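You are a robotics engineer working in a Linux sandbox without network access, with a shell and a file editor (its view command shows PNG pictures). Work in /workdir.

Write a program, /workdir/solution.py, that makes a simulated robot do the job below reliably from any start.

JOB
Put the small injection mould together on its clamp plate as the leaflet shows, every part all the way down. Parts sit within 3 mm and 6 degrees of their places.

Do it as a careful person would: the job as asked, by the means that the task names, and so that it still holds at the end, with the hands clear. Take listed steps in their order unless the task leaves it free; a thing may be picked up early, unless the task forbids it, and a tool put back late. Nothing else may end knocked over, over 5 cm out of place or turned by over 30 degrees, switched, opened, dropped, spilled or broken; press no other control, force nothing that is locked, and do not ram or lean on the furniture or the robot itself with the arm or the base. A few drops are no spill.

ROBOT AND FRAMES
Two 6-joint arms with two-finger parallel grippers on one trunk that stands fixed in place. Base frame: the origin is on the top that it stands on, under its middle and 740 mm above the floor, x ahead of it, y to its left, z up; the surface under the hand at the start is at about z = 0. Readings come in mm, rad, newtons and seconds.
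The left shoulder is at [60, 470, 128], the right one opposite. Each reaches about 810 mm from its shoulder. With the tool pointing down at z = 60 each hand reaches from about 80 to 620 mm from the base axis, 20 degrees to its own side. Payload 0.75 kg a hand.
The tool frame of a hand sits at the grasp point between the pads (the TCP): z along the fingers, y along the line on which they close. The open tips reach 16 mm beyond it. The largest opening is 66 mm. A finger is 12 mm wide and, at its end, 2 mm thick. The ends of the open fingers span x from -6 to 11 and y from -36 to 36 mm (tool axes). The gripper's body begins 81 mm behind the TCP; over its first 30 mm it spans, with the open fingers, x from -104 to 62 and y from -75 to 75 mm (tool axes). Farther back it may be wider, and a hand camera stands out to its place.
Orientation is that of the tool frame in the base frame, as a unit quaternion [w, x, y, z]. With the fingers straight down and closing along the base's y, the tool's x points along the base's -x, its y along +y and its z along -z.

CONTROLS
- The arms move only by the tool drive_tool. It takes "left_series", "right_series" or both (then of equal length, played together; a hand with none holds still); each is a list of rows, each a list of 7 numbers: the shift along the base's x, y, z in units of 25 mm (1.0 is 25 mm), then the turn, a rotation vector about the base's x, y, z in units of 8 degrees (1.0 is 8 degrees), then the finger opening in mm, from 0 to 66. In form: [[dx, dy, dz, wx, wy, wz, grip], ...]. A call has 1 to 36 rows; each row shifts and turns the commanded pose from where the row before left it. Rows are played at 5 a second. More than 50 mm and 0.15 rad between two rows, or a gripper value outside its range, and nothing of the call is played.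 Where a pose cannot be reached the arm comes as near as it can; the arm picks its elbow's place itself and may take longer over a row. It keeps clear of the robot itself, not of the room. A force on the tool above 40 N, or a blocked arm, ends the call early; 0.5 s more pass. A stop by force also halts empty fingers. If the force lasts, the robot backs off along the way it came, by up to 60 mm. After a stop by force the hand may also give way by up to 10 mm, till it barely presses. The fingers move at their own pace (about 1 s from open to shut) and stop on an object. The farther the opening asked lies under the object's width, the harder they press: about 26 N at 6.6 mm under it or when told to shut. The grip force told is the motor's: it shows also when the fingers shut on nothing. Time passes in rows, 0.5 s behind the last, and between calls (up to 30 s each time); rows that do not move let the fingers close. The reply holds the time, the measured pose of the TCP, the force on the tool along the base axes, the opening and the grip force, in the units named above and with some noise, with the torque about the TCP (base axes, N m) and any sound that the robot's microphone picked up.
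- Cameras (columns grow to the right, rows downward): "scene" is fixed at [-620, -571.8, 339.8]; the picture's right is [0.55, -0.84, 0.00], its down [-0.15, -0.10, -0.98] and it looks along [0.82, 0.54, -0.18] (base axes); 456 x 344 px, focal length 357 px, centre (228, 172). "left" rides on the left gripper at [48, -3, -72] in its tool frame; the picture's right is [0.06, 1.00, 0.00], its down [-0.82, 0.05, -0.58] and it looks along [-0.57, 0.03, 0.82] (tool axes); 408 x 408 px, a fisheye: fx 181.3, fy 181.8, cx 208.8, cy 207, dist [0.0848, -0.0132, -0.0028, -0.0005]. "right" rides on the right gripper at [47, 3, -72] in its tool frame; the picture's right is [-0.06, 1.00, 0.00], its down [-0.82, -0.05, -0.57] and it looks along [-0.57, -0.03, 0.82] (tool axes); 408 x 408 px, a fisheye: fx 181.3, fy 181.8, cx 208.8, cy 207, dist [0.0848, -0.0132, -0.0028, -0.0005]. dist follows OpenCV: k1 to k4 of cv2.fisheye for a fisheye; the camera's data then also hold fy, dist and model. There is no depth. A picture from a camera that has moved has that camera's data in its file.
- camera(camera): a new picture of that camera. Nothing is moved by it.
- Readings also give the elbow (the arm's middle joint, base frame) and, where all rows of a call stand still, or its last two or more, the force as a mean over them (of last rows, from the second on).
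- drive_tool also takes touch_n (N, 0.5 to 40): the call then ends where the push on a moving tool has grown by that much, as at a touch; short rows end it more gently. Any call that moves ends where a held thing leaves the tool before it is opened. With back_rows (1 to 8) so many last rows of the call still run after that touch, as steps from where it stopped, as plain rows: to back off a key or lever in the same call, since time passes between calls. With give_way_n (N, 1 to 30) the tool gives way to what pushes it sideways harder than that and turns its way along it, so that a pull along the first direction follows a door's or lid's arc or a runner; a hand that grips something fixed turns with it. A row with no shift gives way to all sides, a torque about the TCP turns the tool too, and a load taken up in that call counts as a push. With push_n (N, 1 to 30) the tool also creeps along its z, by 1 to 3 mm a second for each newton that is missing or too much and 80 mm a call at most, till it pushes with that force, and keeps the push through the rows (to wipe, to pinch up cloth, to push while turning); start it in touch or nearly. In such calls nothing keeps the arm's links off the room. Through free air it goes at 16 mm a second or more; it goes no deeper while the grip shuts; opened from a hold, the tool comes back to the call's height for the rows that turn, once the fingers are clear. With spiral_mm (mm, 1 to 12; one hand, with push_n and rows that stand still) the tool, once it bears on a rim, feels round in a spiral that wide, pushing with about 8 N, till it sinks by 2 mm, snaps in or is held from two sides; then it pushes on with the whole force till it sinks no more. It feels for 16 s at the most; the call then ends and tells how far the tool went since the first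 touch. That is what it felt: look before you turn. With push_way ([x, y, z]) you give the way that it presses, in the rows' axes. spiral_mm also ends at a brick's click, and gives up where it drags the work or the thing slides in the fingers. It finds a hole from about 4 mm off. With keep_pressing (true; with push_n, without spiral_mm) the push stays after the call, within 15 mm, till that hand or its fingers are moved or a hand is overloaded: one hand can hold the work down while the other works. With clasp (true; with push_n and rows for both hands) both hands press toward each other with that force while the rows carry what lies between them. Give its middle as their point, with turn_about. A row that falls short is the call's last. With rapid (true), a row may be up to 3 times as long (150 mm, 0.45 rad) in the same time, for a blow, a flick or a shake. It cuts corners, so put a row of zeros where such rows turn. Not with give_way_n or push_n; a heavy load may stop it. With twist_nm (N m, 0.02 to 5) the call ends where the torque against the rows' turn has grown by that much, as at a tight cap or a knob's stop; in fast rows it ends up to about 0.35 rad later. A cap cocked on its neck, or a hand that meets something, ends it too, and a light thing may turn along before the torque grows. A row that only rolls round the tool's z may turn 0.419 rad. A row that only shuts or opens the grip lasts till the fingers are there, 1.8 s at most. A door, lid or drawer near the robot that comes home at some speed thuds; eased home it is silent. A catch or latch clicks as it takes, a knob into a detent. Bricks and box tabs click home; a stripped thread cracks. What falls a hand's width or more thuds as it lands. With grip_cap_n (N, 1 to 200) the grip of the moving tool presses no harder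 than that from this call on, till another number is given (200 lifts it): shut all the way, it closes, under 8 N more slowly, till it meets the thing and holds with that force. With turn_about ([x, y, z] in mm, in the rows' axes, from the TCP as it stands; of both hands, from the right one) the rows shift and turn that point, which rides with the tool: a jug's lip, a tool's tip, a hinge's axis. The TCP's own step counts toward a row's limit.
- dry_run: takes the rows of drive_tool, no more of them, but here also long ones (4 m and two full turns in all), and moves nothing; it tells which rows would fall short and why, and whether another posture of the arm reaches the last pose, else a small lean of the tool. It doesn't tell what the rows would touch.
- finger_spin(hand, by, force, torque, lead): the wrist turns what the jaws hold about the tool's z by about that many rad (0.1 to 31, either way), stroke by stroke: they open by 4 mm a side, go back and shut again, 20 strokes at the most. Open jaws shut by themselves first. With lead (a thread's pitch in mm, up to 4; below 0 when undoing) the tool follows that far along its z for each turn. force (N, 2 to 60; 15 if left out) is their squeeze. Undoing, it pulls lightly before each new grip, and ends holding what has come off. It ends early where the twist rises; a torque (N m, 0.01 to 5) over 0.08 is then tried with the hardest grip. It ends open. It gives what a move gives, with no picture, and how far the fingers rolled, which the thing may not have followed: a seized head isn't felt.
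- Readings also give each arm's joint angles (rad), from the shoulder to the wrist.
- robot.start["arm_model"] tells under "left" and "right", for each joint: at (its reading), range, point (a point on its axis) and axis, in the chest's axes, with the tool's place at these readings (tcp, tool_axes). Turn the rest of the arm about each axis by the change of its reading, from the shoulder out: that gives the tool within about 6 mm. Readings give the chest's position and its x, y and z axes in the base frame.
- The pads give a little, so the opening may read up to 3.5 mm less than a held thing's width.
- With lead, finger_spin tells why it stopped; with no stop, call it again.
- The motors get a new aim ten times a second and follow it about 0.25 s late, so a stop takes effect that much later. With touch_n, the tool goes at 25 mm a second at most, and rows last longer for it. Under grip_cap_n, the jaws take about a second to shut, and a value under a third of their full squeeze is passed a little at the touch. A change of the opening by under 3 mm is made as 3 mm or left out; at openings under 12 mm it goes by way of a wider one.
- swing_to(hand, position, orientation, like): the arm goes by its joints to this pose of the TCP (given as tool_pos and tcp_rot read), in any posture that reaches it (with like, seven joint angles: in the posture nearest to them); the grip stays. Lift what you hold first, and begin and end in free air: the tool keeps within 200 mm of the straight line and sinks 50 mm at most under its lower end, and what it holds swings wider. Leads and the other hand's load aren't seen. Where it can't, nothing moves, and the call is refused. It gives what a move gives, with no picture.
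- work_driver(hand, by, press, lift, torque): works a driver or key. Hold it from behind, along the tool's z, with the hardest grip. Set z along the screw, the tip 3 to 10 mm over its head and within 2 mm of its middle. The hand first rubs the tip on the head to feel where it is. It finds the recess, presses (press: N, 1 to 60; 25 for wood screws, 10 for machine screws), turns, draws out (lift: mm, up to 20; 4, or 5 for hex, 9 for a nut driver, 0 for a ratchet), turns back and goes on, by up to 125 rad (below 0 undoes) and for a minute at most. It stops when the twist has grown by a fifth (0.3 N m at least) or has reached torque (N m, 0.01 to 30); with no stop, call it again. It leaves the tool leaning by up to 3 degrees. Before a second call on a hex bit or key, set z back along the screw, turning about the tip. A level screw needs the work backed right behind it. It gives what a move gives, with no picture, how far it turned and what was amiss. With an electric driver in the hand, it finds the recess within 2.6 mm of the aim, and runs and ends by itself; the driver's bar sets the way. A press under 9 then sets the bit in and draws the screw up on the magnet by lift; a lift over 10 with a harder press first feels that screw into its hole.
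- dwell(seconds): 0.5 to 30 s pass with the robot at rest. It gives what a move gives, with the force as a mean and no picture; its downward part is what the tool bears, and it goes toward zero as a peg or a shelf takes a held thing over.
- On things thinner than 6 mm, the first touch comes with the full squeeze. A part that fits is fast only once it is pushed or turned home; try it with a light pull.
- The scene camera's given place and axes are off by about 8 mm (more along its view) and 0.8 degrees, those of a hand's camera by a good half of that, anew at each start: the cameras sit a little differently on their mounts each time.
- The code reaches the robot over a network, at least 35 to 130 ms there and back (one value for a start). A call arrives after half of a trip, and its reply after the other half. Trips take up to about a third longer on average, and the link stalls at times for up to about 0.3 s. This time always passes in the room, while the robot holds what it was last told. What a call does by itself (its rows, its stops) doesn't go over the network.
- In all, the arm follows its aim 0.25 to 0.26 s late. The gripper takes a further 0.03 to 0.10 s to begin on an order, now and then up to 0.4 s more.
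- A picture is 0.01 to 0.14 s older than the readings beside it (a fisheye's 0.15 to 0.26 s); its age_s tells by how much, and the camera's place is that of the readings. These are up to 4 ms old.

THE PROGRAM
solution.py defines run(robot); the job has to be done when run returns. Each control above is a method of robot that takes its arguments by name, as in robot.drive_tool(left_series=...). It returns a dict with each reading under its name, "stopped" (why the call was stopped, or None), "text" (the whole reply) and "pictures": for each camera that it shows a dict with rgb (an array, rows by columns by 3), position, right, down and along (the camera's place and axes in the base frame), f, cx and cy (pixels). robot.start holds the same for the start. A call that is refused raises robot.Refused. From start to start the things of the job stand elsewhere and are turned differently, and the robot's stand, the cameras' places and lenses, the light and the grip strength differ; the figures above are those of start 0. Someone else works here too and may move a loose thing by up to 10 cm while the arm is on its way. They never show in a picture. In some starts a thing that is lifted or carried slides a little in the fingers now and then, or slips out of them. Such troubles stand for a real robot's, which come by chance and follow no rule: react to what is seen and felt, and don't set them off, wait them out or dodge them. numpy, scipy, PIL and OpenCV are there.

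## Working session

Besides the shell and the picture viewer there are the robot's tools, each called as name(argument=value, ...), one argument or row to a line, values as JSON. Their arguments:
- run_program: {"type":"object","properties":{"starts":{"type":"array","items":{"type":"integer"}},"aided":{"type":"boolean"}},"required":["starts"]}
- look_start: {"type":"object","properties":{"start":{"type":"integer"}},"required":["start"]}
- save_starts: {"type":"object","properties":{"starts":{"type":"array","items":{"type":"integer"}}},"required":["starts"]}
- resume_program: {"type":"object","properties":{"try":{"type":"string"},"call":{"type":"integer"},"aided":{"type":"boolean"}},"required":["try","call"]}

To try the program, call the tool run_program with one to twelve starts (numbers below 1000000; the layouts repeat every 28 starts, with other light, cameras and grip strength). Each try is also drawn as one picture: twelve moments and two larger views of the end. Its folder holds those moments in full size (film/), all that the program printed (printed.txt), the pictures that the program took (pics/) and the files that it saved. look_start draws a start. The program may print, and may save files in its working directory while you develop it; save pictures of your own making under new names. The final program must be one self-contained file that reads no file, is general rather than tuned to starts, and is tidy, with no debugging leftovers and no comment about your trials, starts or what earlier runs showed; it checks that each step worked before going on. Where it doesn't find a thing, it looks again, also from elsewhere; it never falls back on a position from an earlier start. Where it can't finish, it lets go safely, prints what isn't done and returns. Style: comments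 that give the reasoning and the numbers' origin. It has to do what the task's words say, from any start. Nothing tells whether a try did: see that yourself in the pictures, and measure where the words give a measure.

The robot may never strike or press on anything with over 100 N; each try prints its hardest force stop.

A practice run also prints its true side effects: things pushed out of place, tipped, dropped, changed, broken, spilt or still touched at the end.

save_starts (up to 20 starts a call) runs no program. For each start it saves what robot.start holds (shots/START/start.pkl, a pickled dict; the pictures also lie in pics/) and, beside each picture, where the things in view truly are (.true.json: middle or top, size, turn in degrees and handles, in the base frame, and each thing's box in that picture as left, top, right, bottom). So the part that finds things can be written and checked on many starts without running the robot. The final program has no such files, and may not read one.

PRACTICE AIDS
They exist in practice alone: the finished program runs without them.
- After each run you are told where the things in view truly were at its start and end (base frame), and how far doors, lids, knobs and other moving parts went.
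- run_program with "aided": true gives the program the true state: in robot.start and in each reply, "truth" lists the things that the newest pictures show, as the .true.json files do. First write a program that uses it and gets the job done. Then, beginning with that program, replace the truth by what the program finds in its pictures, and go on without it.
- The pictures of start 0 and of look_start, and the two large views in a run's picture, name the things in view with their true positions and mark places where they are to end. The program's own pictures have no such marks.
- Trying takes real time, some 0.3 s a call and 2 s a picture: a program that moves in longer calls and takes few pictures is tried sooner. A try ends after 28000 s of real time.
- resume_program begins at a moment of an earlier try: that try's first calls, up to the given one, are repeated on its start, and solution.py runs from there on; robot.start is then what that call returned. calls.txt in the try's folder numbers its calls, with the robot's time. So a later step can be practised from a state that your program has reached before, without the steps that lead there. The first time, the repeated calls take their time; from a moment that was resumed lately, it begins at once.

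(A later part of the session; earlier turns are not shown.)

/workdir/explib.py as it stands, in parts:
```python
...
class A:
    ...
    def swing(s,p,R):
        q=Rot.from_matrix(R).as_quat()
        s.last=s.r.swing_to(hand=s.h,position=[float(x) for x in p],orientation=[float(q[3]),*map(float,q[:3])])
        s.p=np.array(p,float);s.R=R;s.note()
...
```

View /workdir/v/a.png

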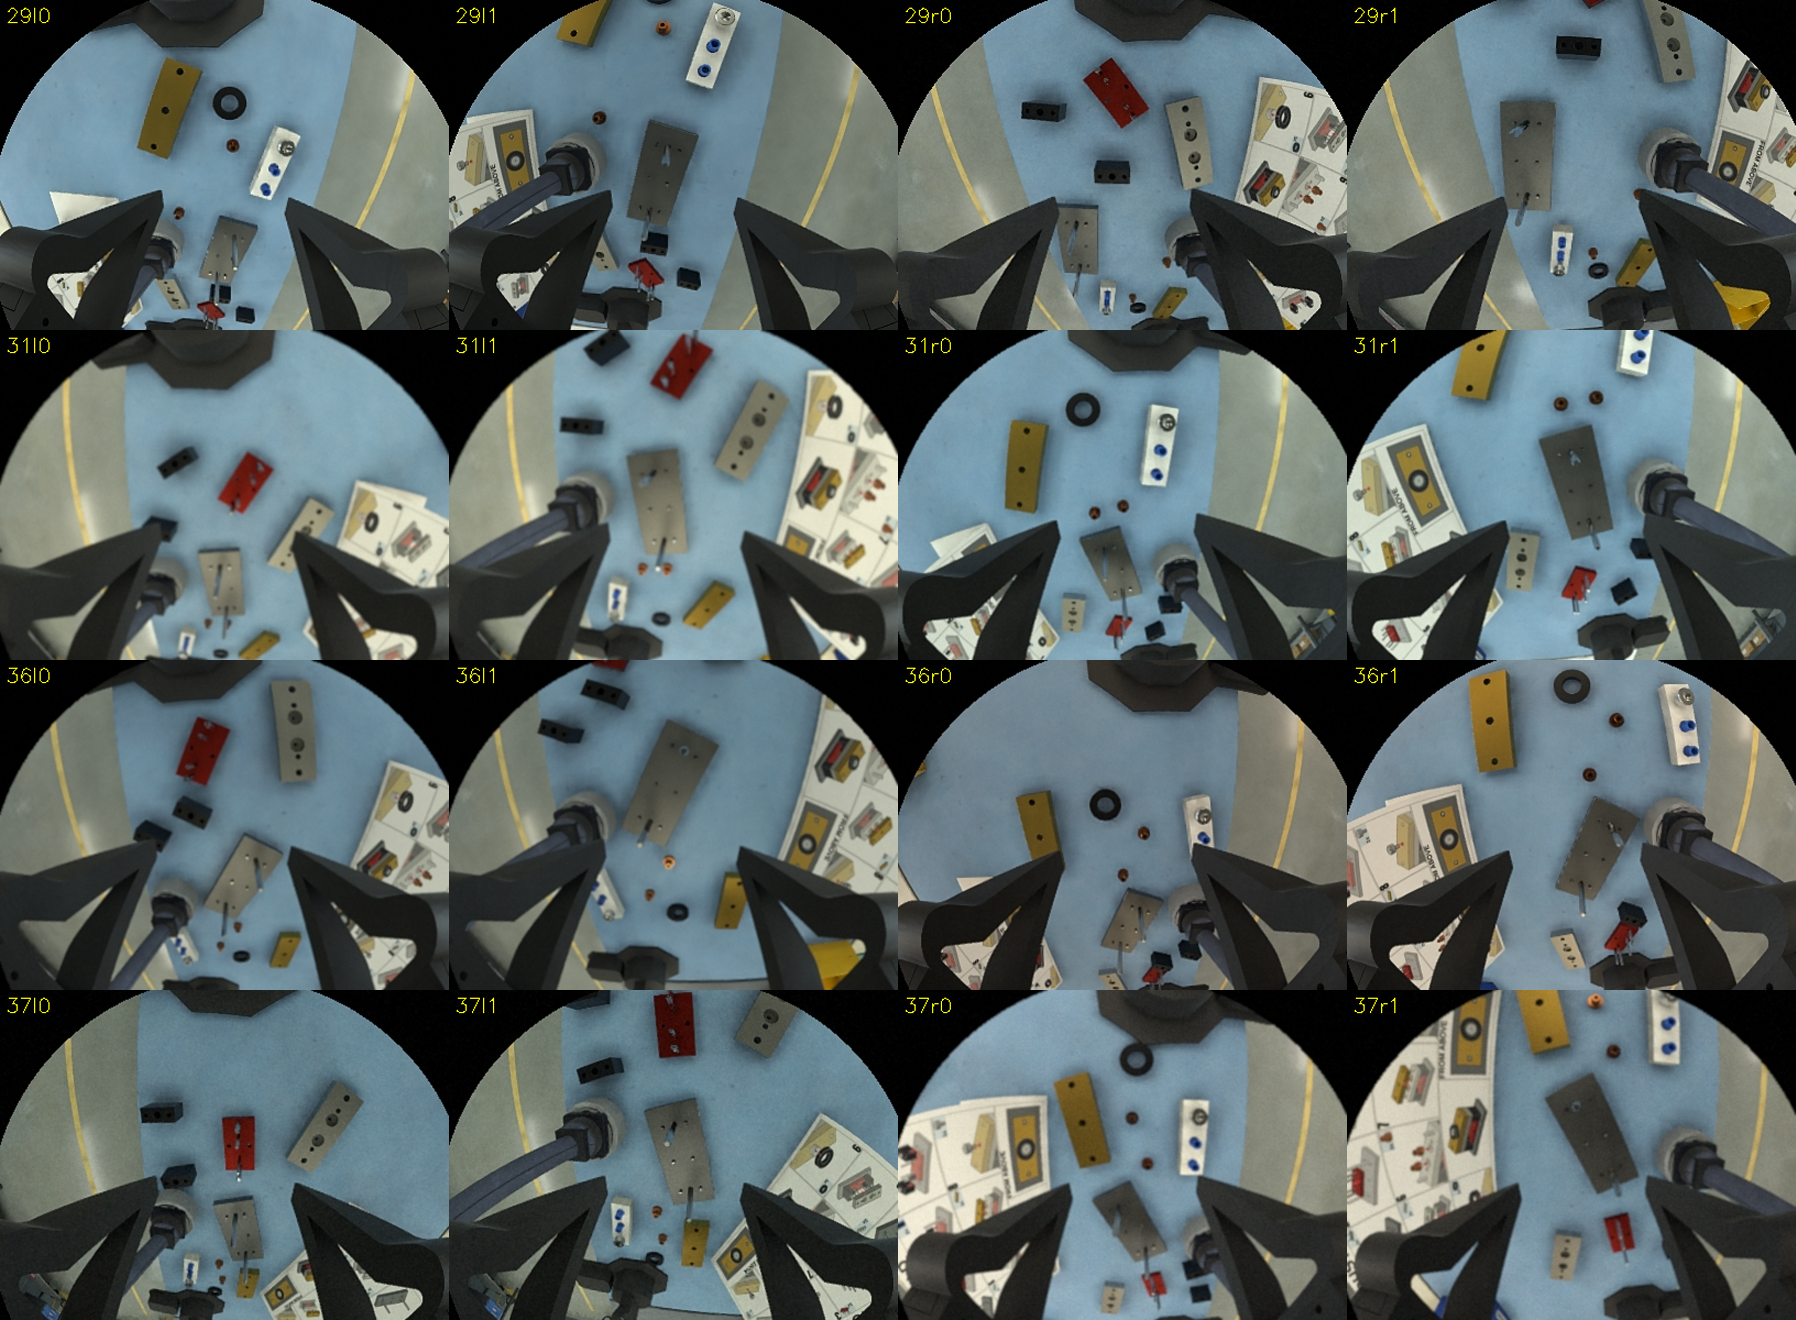

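```bash
mkdir -p /workdir/src; cd /workdir/src; cat > p0_head.py <<'E'
"""Put the small injection mould together on its clamp plate, as the leaflet shows.

The joint readings are degrees off and the holes have 0.4 mm of play, so all is done by sight.
The hand cameras find the parts by colour and shape and then follow their edges. One Kalman
filter holds the pose of every part together with the errors of both arms. Each part is looked
at before it is picked, measured again in the hand, lined up over its pins, lowered until it
sits, let go and looked at once more.

Units are mm, rad and N. Poses are 4 x 4 matrices; a twist is (shift, rotation vector).
"""
import itertools

import cv2
import numpy as np
from scipy.spatial import ConvexHull
from scipy.spatial.transform import Rotation

E
cat > p1_geom.py <<'E'

# ---------------------------------------------------------------------------------------------
# Poses
# ---------------------------------------------------------------------------------------------

X, Y, Z = np.eye(3)
DEG = np.pi / 180
norm = np.linalg.norm


def skew(v):
    return np.array([[0, -v[2], v[1]], [v[2], 0, -v[0]], [-v[1], v[0], 0]])


def turn(v):
    """The rotation matrix of a rotation vector."""
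    a, k = norm(v) + 1e-12, skew(v)
    return np.eye(3) + np.sin(a) / a * k + 2 * (np.sin(a / 2) / a) ** 2 * k @ k


def rotvec(r):
    return Rotation.from_matrix(r).as_rotvec()


def pose(r=np.eye(3), p=(0, 0, 0)):
    t = np.eye(4)
    t[:3, :3], t[:3, 3] = r, p
    return t


def shift(x=0, y=0, z=0):
    return pose(p=(x, y, z))


def flat(x, y, yaw, z=0):
    return pose(turn(Z * yaw), (x, y, z))


def inverse(t):
    return pose(t[:3, :3].T, -t[:3, :3].T @ t[:3, 3])


def apply(t, points):
    return np.asarray(points) @ t[:3, :3].T + t[:3, 3]


def from_twist(x):
    return pose(turn(x[3:]), x[:3])


def to_twist(t):
    return np.r_[t[:3, 3], rotvec(t[:3, :3])]


def adjoint(t):
    """Takes a twist in the frame t to the same motion in the frame that t is given in."""
    a = np.zeros((6, 6))
    a[:3, :3] = a[3:, 3:] = t[:3, :3]
    a[:3, 3:] = skew(t[:3, 3]) @ t[:3, :3]
    return a


def wrap(angle, period=2 * np.pi):
    return (angle + period / 2) % period - period / 2


def yaw_of(t):
    return np.arctan2(t[1, 0], t[0, 0])


def tilt_of(t):
    return np.arccos(np.clip(t[2, 2], -1, 1))


def spread(xy, z, tilt, yaw):
    """The covariance of a twist with these standard deviations."""
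    return np.diag(np.square([xy, xy, z, tilt, tilt, yaw]))


# ---------------------------------------------------------------------------------------------
# Kinematics. Joints: waist, shoulder, elbow, forearm roll, wrist pitch, wrist roll.
# ---------------------------------------------------------------------------------------------

SIDE = {"left": 1, "right": -1}
# Link lengths from robot.start["arm_model"]. The upper arm is cranked by 60 mm in 300.
UPPER_ARM, CRANK, FOREARM, HAND = 305.9, 0.1959, 300.0, 199.7


def shoulder_of(hand):
    return np.array([60.0, 470.0 * SIDE[hand], 128.0])


def forward(hand, q):
    """The tool's pose, and each joint's motion as a twist in the base frame."""
    r, p, motions = np.eye(3), shoulder_of(hand), []
    links = (0 * Z, UPPER_ARM * turn(Y * CRANK) @ Z, FOREARM * Z, 0 * Z, 0 * Z, HAND * Z)
    for angle, axis, link in zip(q, (Z, Y, Y, Z, Y, Z), links):
        motions.append(np.r_[skew(p) @ r @ axis, r @ axis])
        r = r @ turn(axis * angle)
        p = p + r @ link
    return pose(r, p), np.array(motions).T


def backward(hand, tool):
    """The joints for a tool pose, elbow up and wrist bent down; None beyond the arm's reach."""
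    wrist = tool[:3, 3] - HAND * tool[:3, 2] - shoulder_of(hand)
    c = (wrist @ wrist - UPPER_ARM ** 2 - FOREARM ** 2) / (2 * UPPER_ARM * FOREARM)
    if abs(c) > 1:
        return None
    bend = np.arccos(c)
    waist = np.arctan2(wrist[1], wrist[0])
    lean = (np.arctan2(norm(wrist[:2]), wrist[2])
            - np.arctan2(FOREARM * np.sin(bend), UPPER_ARM + FOREARM * c))
    m = (turn(Z * waist) @ turn(Y * (lean + bend))).T @ tool[:3, :3]
    return np.array([waist, lean - CRANK, bend + CRANK, np.arctan2(m[1, 2], m[0, 2]),
                     np.arccos(np.clip(m[2, 2], -1, 1)), np.arctan2(m[2, 1], -m[2, 0])])


def hand_down(yaw, pitch=0.0):
    """A tool pointing down. Its camera is on the side opposite to yaw; a pitch about the line
    on which the fingers close leans it toward the camera's side."""
    return turn(Z * yaw) @ turn(-Y * pitch) @ np.diag([-1.0, 1.0, -1.0])

E
cat > p2_model.py <<'E'

# ---------------------------------------------------------------------------------------------
# The things. Each frame lies in the middle of the underside, x along the mould's length.
# The sizes are measured from camera pictures of the parts.
# ---------------------------------------------------------------------------------------------

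class Shape:
    """A box and upright cylinders (x, y, radius, bottom, top), which hide what is behind them,
    and rims (x, y, radius, height): the circles that show as edges."""

    def __init__(self, name, colour, box=None, cylinders=(), rims=(), outline=None):
        self.name, self.colour, self.box = name, colour, box
        self.cylinders, self.rims = list(cylinders), list(rims)
        self.round = box is None
        # Length, width and height of the silhouette that the colour search looks for.
        self.outline = outline or box
        self.height = max([box[2] if box else 0] + [c[4] for c in cylinders] + [r[3] for r in rims])
        self.radius = norm(self.outline[:2]) / 2 if box else self.outline[0] / 2

    def edges(self, eye, step):
        """Points on the edges as seen from eye, their directions, and whether each belongs to
        the main body: steel pins mirror their surroundings and often show no edge."""
        pieces = []

        def line(a, b, main):
            a, b = np.array(a, float), np.array(b, float)
            n = max(1, int(norm(b - a) / step))
            along = (np.arange(n)[:, None] + 0.5) / n
            pieces.append((a + (b - a) * along, np.tile((b - a) / norm(b - a), (n, 1)), [main] * n))

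        if self.box:
            length, width, height = self.box
            corners = np.array([(1, 1), (-1, 1), (-1, -1), (1, -1)]) * (length / 2, width / 2)
            for a, b in zip(corners, np.roll(corners, 1, axis=0)):
                line((*a, 0), (*b, 0), True)
                line((*a, height), (*b, height), True)
                line((*a, 0), (*a, height), True)
        for x, y, r, bottom, top in self.cylinders:
            distance = np.hypot(eye[0] - x, eye[1] - y)
            for side in (-1, 1) if distance > 1.2 * r else ():
                a = np.arctan2(eye[1] - y, eye[0] - x) + side * np.arccos(r / distance)
                at = (x + r * np.cos(a), y + r * np.sin(a))
                line((*at, bottom), (*at, top), self.round)
        for x, y, r, z in self.rims:
            n = max(10, int(2 * np.pi * r / step))
            a = (np.arange(n) + 0.5) * 2 * np.pi / n
            pieces.append((np.c_[x + r * np.cos(a), y + r * np.sin(a), 0 * a + z],
                           np.c_[-np.sin(a), np.cos(a), 0 * a], [self.round] * n))
        return [np.concatenate(column) for column in zip(*pieces)]

    def hides(self, eye, points, grown):
        """Which points lie behind the shape, grown by so many mm, as seen from eye."""
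        ray = points - eye
        ray[np.abs(ray) < 1e-9] = 1e-9
        spans = []
        if self.box:
            high = np.array(self.box) * (0.5, 0.5, 1) + grown
            a, b = (np.r_[-high[:2], -grown] - eye) / ray, (high - eye) / ray
            spans.append((np.minimum(a, b).max(1), np.maximum(a, b).min(1)))
        for x, y, r, bottom, top in self.cylinders:
            out = eye[:2] - (x, y)
            square, mixed = (ray[:, :2] ** 2).sum(1), ray[:, :2] @ out
            root = np.sqrt(np.maximum(mixed ** 2 - square * (out @ out - (r + grown) ** 2), 0))
            a, b = (bottom - grown - eye[2]) / ray[:, 2], (top + grown - eye[2]) / ray[:, 2]
            spans.append((np.maximum((-mixed - root) / square, np.minimum(a, b)),
                          np.minimum((-mixed + root) / square, np.maximum(a, b))))
        return np.any([(enter < leave) & (enter < 1) & (leave > 0) for enter, leave in spans], 0)


def pair(x, y, *rest):
    return [(x, y, *rest), (-x, -y, *rest)]


DOWELS = pair(0, 17) + pair(62, 19) + pair(62, -19)
CLAMP = Shape("clamp plate", "grey", (190, 84, 16),
              pair(62, 0, 5, 16, 102.5) + [(x, y, 3, 16, 23) for x, y in DOWELS],
              pair(62, 0, 3, 107) + [(x, y, 2, 24) for x, y in DOWELS])
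EJECTOR = Shape("ejector pin plate", "red", (94, 52, 14),
                pair(20, 0, 2.5, 14, 77) + pair(38, 0, 3.5, 14, 62.5),
                pair(0, 17, 3.4, 14) + pair(20, 0, 1.6, 78) + pair(38, 0, 2.3, 64))
SPRING = Shape("return spring", "blue", None, [(0, 0, 7.7, 0, 30)],
               [(0, 0, 7.7, 0), (0, 0, 7.7, 30), (0, 0, 4.9, 30)], (15.4, 15.4, 30))
SPACER = Shape("spacer block", "black", (24, 56, 44), (), [(0, 0, 5.4, 44)] + pair(0, 19, 3.4, 44))
CORE = Shape("core plate", "grey", (150, 56, 20), (),
             pair(62, 0, 5.35, 20) + pair(38, 0, 4.3, 20) + pair(20, 0, 11, 20))
INSERT = Shape("core insert", "copper", None, [(0, 0, 10.5, 0, 10), (0, 0, 6.5, 10, 23.5)],
               [(0, 0, 10.5, 0), (0, 0, 10.5, 10), (0, 0, 6.2, 24), (0, 0, 2.9, 24)], (21, 21, 12))
CAVITY = Shape("cavity plate", "yellow", (150, 56, 22), (), pair(62, 0, 5.35, 22) + [(0, 0, 6, 22)])
BUSH = Shape("sprue bush", "grey", None, [(0, 0, 5.5, 0, 20), (0, 0, 13, 20, 35)],
             [(0, 0, 13, 20), (0, 0, 12.6, 35.6)], (26, 26, 36))
RING = Shape("locating ring", "black", None, [(0, 0, 26, 0, 11)],
             [(0, 0, 26, 0), (0, 0, 26, 11), (0, 0, 13.4, 11)], (52, 52, 11))
BLOCK = Shape("parts block", "white", (124, 40, 26))
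# Where the springs and the bush stand in the parts block's pockets.
POCKETS = {SPRING: [shift(-42, 0, 16), shift(-4, 0, 16)], BUSH: [shift(38, 0, 12)]}

# A finger's edges as the hand camera sees them, in tool axes with y counted outward from half
# the opening: the end, the inner edge and the outer one.
FINGER_END = (8.8, -0.1, 16.2), (-0.6, -0.1, 16.1)
FINGER_INNER = (-0.6, -0.1, 16.1), (-23, 6, -45)
FINGER_OUTER = (8.8, 3, 16.2), (16.8, 21, -25)
FINGER_KNUCKLE = (23, 11, -40), (23, 17, -40)


def on_finger(points, gap, side):
    return (np.array(points, float) + Y * gap / 2) * (1, side, 1)


class Fingers:
    """The empty fingers, followed like a part: they tell how the camera sits on the hand."""
    name, round, radius = "fingers", False, 60

    def __init__(self, gap):
        self.gap = gap

    def edges(self, eye, step):
        points, directions = [], []
        for line, n in (FINGER_END, 8), (FINGER_INNER, 30), (FINGER_OUTER, 24), (FINGER_KNUCKLE, 8):
            for side in -1, 1:
                a, b = on_finger(line, self.gap, side)
                points.append(a + (b - a) * (np.arange(n)[:, None] + 0.75) / (n + 0.5))
                directions.append(np.tile((b - a) / norm(b - a), (n, 1)))
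        points = np.vstack(points)
        return points, np.vstack(directions), np.ones(len(points), bool)

E
cat > p3_vision.py <<'E'

# ---------------------------------------------------------------------------------------------
# Pictures
# ---------------------------------------------------------------------------------------------

def ramp(value, zero, one):
    return np.clip((value - zero) / (one - zero), 0, 1)


def camera_pose(data):
    u, _, v = np.linalg.svd(np.array([data["right"], data["down"], data["along"]]).T)
    return pose(u @ v, data["position"])


class Picture:
    """One picture of a hand's fisheye camera."""
    LENS = 208  # px from the centre to the rim of the lens's circle, less its blurred edge

    def __init__(self, data):
        self.rgb = data["rgb"].astype(np.float32)
        self.focal = np.array([data["f"], data["fy"]])
        self.centre = np.array([data["cx"], data["cy"]])
        self.distortion = np.r_[np.array(data["dist"])[::-1], 1]
        rows, columns = np.indices(self.rgb.shape[:2])
        self.lens = np.hypot(columns - self.centre[0], rows - self.centre[1]) < self.LENS
        self.lens[:3] = self.lens[-3:] = self.lens[:, :3] = self.lens[:, -3:] = False
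        self.free = self.lens
        self.colours = None

    def project(self, points):
        off_axis = np.hypot(points[..., 0], points[..., 1]) + 1e-9
        angle = np.arctan2(off_axis, points[..., 2])
        bent = angle * np.polyval(self.distortion, np.minimum(angle ** 2, 2.5))
        return points[..., :2] * (bent / off_axis)[..., None] * self.focal + self.centre

    def rays(self, pixels):
        m = (pixels - self.centre) / self.focal
        angle = bent = norm(m, axis=1) + 1e-9
        for _ in range(6):
            angle = bent / np.polyval(self.distortion, angle ** 2)
        return np.c_[m * (np.sin(angle) / bent)[:, None], np.cos(angle)]

    @staticmethod
    def at(image, pixels):
        """The image's values at these pixels; its border stands for all that lies outside."""
        k = np.clip(np.rint(pixels).astype(int), 0, np.array(image.shape[1::-1]) - 1)
        return image[k[..., 1], k[..., 0]]

    def mask_fingers(self, mount, gap):
        """Leave out what the fingers cover: all between their edges and the picture's rim."""
        cover = np.zeros(self.lens.shape, np.uint8)
        corners = [(-30, 7, -70), *FINGER_INNER[::-1], *FINGER_OUTER, (24, 22, -40), (24, 70, -40),
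                   (40, 70, -80), (20, 15, -90)]
        chain = np.vstack([np.linspace(a, b, 8) for a, b in zip(corners, corners[1:])])
        for side in -1, 1:
            pixels = self.project(apply(inverse(mount), on_finger(chain, gap, side)))
            cv2.fillPoly(cover, [np.rint(pixels).astype(np.int32)], 1)
        self.free = self.lens & (cv2.dilate(cover, np.ones((7, 7), np.uint8)) == 0)

    def classify(self, table):
        """How much each pixel looks like each colour, from 0 to 1. Colours are taken as log
        ratios to the table's, which cancels the camera's gain and cast."""
        r, g, b = np.moveaxis(np.log(cv2.GaussianBlur(self.rgb, (0, 0), 0.8) + 8) - table, 2, 0)
        warm, green = r - b, g - (r + b) / 2
        neutral = ramp(warm, 0.15, 0.28) * ramp(warm, 1.0, 0.8)
        self.colours = {
            "table": ramp(np.abs(warm), 0.26, 0.16) * ramp(g, -0.95, -0.7),
            "grey": neutral * ramp(g, -1.45, -1.2),
            "white": neutral * ramp(g, -0.25, 0.0),
            "black": ramp(g, -0.7, -1.0) * ramp(np.abs(warm - 0.2), 0.7, 0.5),
            "blue": ramp(warm, -0.2, -0.4),
            "red": ramp(warm, 0.7, 1.0) * ramp(green, -0.25, -0.4),
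            "yellow": ramp(warm, 0.8, 1.1) * ramp(green, 0.05, 0.2),
            "copper": ramp(warm, 0.6, 0.85) * ramp(np.abs(green + 0.1), 0.4, 0.25)}

    def table_colour(self):
        """The table is the one large thing that is light blue."""
        logs = np.log(self.rgb[::2, ::2][self.free[::2, ::2]] + 8)
        bluish = logs[:, 2] - logs[:, 0]
        return np.median(logs[(bluish > 0.22) & (bluish < 0.9) & (logs[:, 1] > 4.3)], axis=0)

    def find_edges(self, pixels, normals, reach):
        """The strongest edge within reach of each pixel, nearer ones preferred: how far along
        the normal it lies, its strength, and whether the picture gets lighter across it."""
        steps = np.arange(-reach - 1, reach + 1.25, 0.5)
        profile = 0
        for aside in -1, 0, 1:
            middle = pixels + aside * normals[:, ::-1] * (-1, 1)
            m = (middle[:, None] + steps[:, None] * normals[:, None]).astype(np.float32)
            profile = profile + cv2.remap(self.rgb, m[..., 0], m[..., 1], cv2.INTER_CUBIC) / 3
        change, steps = profile[:, 2:] - profile[:, :-2], steps[1:-1]
        slope = norm(change, axis=2)
        peak = (slope[:, 1:-1] >= slope[:, 2:]) & (slope[:, 1:-1] > slope[:, :-2])
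        score = (slope * np.exp(-0.85 * (steps / reach) ** 2))[:, 1:-1] * peak
        i, k = np.arange(len(pixels)), score.argmax(1) + 1
        before, top, after = slope[i, k - 1], slope[i, k], slope[i, k + 1]
        vertex = 0.25 * (before - after) / np.minimum(before - 2 * top + after, -1e-6)
        found = peak[i, k - 1]
        return (steps[k] + vertex) * found, top * found, np.sign(change[i, k].sum(1))


def search(picture, camera, shape, floor=0.0):
    """Where the shape may stand upright at that height: (score, pose), the best first.
    A place scores by the shape's colour inside its silhouette and the table's around it."""
    length, width, height = shape.outline
    colour, eye = picture.colours[shape.colour], camera[:3, 3]
    if shape.round:
        a = np.arange(16) * np.pi / 8
        normals = np.c_[np.cos(a), np.sin(a)]
        border = normals * length / 2
        inner = np.vstack([border * k for k in ((0.65, 0.85) if shape is RING else (0.4, 0.75))])
    else:
        u, v = np.linspace(-0.42, 0.42, 7) * length, np.linspace(-0.38, 0.38, 5) * width
        border = np.array([(x, s * width / 2) for s in (-1, 1) for x in u]
                          + [(s * length / 2, y) for s in (-1, 1) for y in v])
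        normals = np.repeat([(0, -1), (0, 1), (-1, 0), (1, 0)], (7, 7, 5, 5), axis=0)
        inner = np.array(list(itertools.product(u, v)))

    def score(places):
        c, s = np.cos(places[:, 2:]), np.sin(places[:, 2:])

        def turned(p):
            return np.stack([c * p[:, 0] - s * p[:, 1], s * p[:, 0] + c * p[:, 1]], -1)

        def mean(image, xy, z):
            points = np.dstack([xy, floor + z + 0 * xy[..., 0]])
            pixels = picture.project(apply(inverse(camera), points))
            seen = picture.at(picture.free, pixels)
            # What can't be seen counts a little against a place.
            return (picture.at(image, pixels) * seen).sum(1) / (seen.sum(1) + 0.3 * (~seen).sum(1))

        middle, out = places[:, None, :2], turned(normals)
        edge = middle + turned(border)
        # The silhouette runs along the foot of the sides that face the camera, else along the top.
        level = np.where(((eye[:2] - edge) * out).sum(2) > 0, 0, height)
        inside = (mean(colour, middle + turned(inner), height)
                  + mean(colour, edge - 0.15 * min(length, width) * out, level)) / 2
        around = mean((picture.colours["table"] + 1 - colour) / 2, edge + 4 * out, level)
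        return inside * around ** 2

    rays = picture.rays(np.argwhere((colour > 0.5) & picture.free)[:, ::-1]) @ camera[:3, :3].T
    rays = rays[rays[:, 2] < -0.45]  # flatter views than 27 degrees are too coarse
    seeds = eye[:2] + rays[:, :2] * (floor + height - eye[2]) / rays[:, 2:]
    if shape is RING:
        seeds = np.vstack([seeds + (20, 0), seeds - (0, 20)])
    grid = min(length, width) / 4
    seeds = np.unique(np.rint(seeds / grid), axis=0) * grid
    seeds = seeds[on_table(seeds)]
    yaws = [0.0] if shape.round else np.arange(12) * 15 * DEG
    places = np.array([(x, y, yaw) for x, y in seeds for yaw in yaws]).reshape(-1, 3)
    if not len(places):
        return []
    scores = np.concatenate([score(p) for p in np.array_split(places, len(places) // 2000 + 1)])
    moves = np.array(list(itertools.product((0, -1, 1), (0, -1, 1), (0, -1, 1)[:len(yaws)])))
    found = []
    while len(found) < 4 and scores.max() > 0.1:
        best = places[scores.argmax()]
        for size in 0.5, 0.5, 0.25, 0.25, 0.12:
            near = best + moves * size * (grid, grid, 15 * DEG)
            weights = np.exp(40 * score(near))
            best = weights @ near / weights.sum()
        found.append((score(best[None])[0], flat(*best, floor)))
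        scores[norm(places[:, :2] - best[:2], axis=1) < 3 * grid] = 0
    return sorted(found, key=lambda f: -f[0])


def on_table(xy):
    """Within an arm's reach of the middle, and off the post and the arms' feet."""
    feet = norm(np.c_[xy[:, 0] - 60, np.abs(xy[:, 1]) - 470], axis=1)
    return ((xy[:, 0] > -220) & (xy[:, 0] < 480) & (np.abs(xy[:, 1]) < 560)
            & (norm(xy, axis=1) > 50) & (feet > 85))


class Fit:
    """A shape's pose in the camera's frame, drawn onto the picture's edges from a first guess.

    info, pull: the Gauss-Newton terms of the edges alone, for a twist of the fitted pose.
    seen: how many edge points lie in view, share: which part of the outline that is.
    support: the part of them that has an edge, in the direction of motion where that is least.
    """

    def __init__(self, picture, shape, guess, expected, covariance, others, reaches):
        self.pose, self.support, self.seen, self.share = guess, 0.0, 0, 0.0
        # Blur makes dark areas a fraction of a pixel smaller; that is the seventh unknown.
        prior = np.zeros((7, 7))
        prior[:6, :6], prior[6, 6] = np.linalg.inv(covariance), 1 / 0.25 ** 2
        for reach in reaches:
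            points, pixels, normals, main = self.in_view(picture, shape, others)
            if self.seen < 12:
                return
            offset, strength, lighter = picture.find_edges(pixels, normals, reach)
            ahead = apply(self.pose, points)
            moved = [picture.project(ahead + 0.01 * axis) for axis in self.pose[:3, :3].T]
            slide = np.stack([((m - pixels) * normals).sum(1) / 0.01 for m in moved], axis=1)
            rows = np.c_[slide, np.cross(points, slide), lighter]
            # Edges scatter by 0.3 px, and neighbours err alike: at most 50 count as independent.
            clear = ramp(strength, 4, 14) * np.where(main, 1, 0.5)
            clear = clear / 0.3 ** 2 / max(1, clear.sum() / 50)
            astray, step = np.r_[to_twist(inverse(expected) @ self.pose), 0], np.zeros(7)
            for scale in reach / np.array([2, 3, 4, 4]):
                weight = clear / (1 + ((offset - rows @ step) / scale) ** 2) ** 2
                info, pull = rows.T @ (rows * weight[:, None]), rows.T @ (weight * offset)
                step = np.linalg.solve(info + prior, pull - prior @ astray)
            self.pose = self.pose @ from_twist(step[:6])
        blur = info[:6, 6] / (info[6, 6] + prior[6, 6])
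        self.info = info[:6, :6] - np.outer(blur, info[6, :6])
        self.pull = pull[:6] - blur * pull[6] - self.info @ step[:6]
        hit = (np.abs(offset - rows @ step) < 0.9) & (strength > 6)
        planar = rows[:, [0, 1] if shape.round else [0, 1, 5]] * np.where(main, 1, 0.4)[:, None]
        whole = planar.T @ planar
        whole += 0.01 * np.diag(np.diag(whole) + 1e-6)
        self.support = np.linalg.eigvals(
            np.linalg.solve(whole, planar[hit].T @ planar[hit])).real.min()

    def in_view(self, picture, shape, others):
        """The edge points that nothing hides, with their pixels and normals in the picture."""
        eye = inverse(self.pose)[:3, 3]
        step = min(max(1.0, norm(eye) / 70), shape.radius / 5)
        points, directions, main = shape.edges(eye, step)
        ahead = apply(self.pose, points)
        pixels = picture.project(ahead)
        along = picture.project(ahead + 0.1 * directions @ self.pose[:3, :3].T) - pixels
        length = norm(along, axis=1)
        # An edge that points at the camera has no usable direction.
        front = length > 0.025 * picture.focal[0] / norm(ahead, axis=1)
        if isinstance(shape, Fingers):
            keep = front & picture.at(picture.lens, pixels)
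        else:
            front &= ~shape.hides(eye, points, -0.15)
            keep = front & picture.at(picture.free, pixels)
        for other, camera, grown in others:
            keep &= ~other.hides(camera[:3, 3], apply(camera, ahead), grown)
        self.seen, self.share = keep.sum(), (keep & main).sum() / max(1, (front & main).sum())
        normals = along[keep, ::-1] * (-1, 1) / length[keep, None]
        return points[keep], pixels[keep], normals, main[keep]

E
```

```text
(no output)
```

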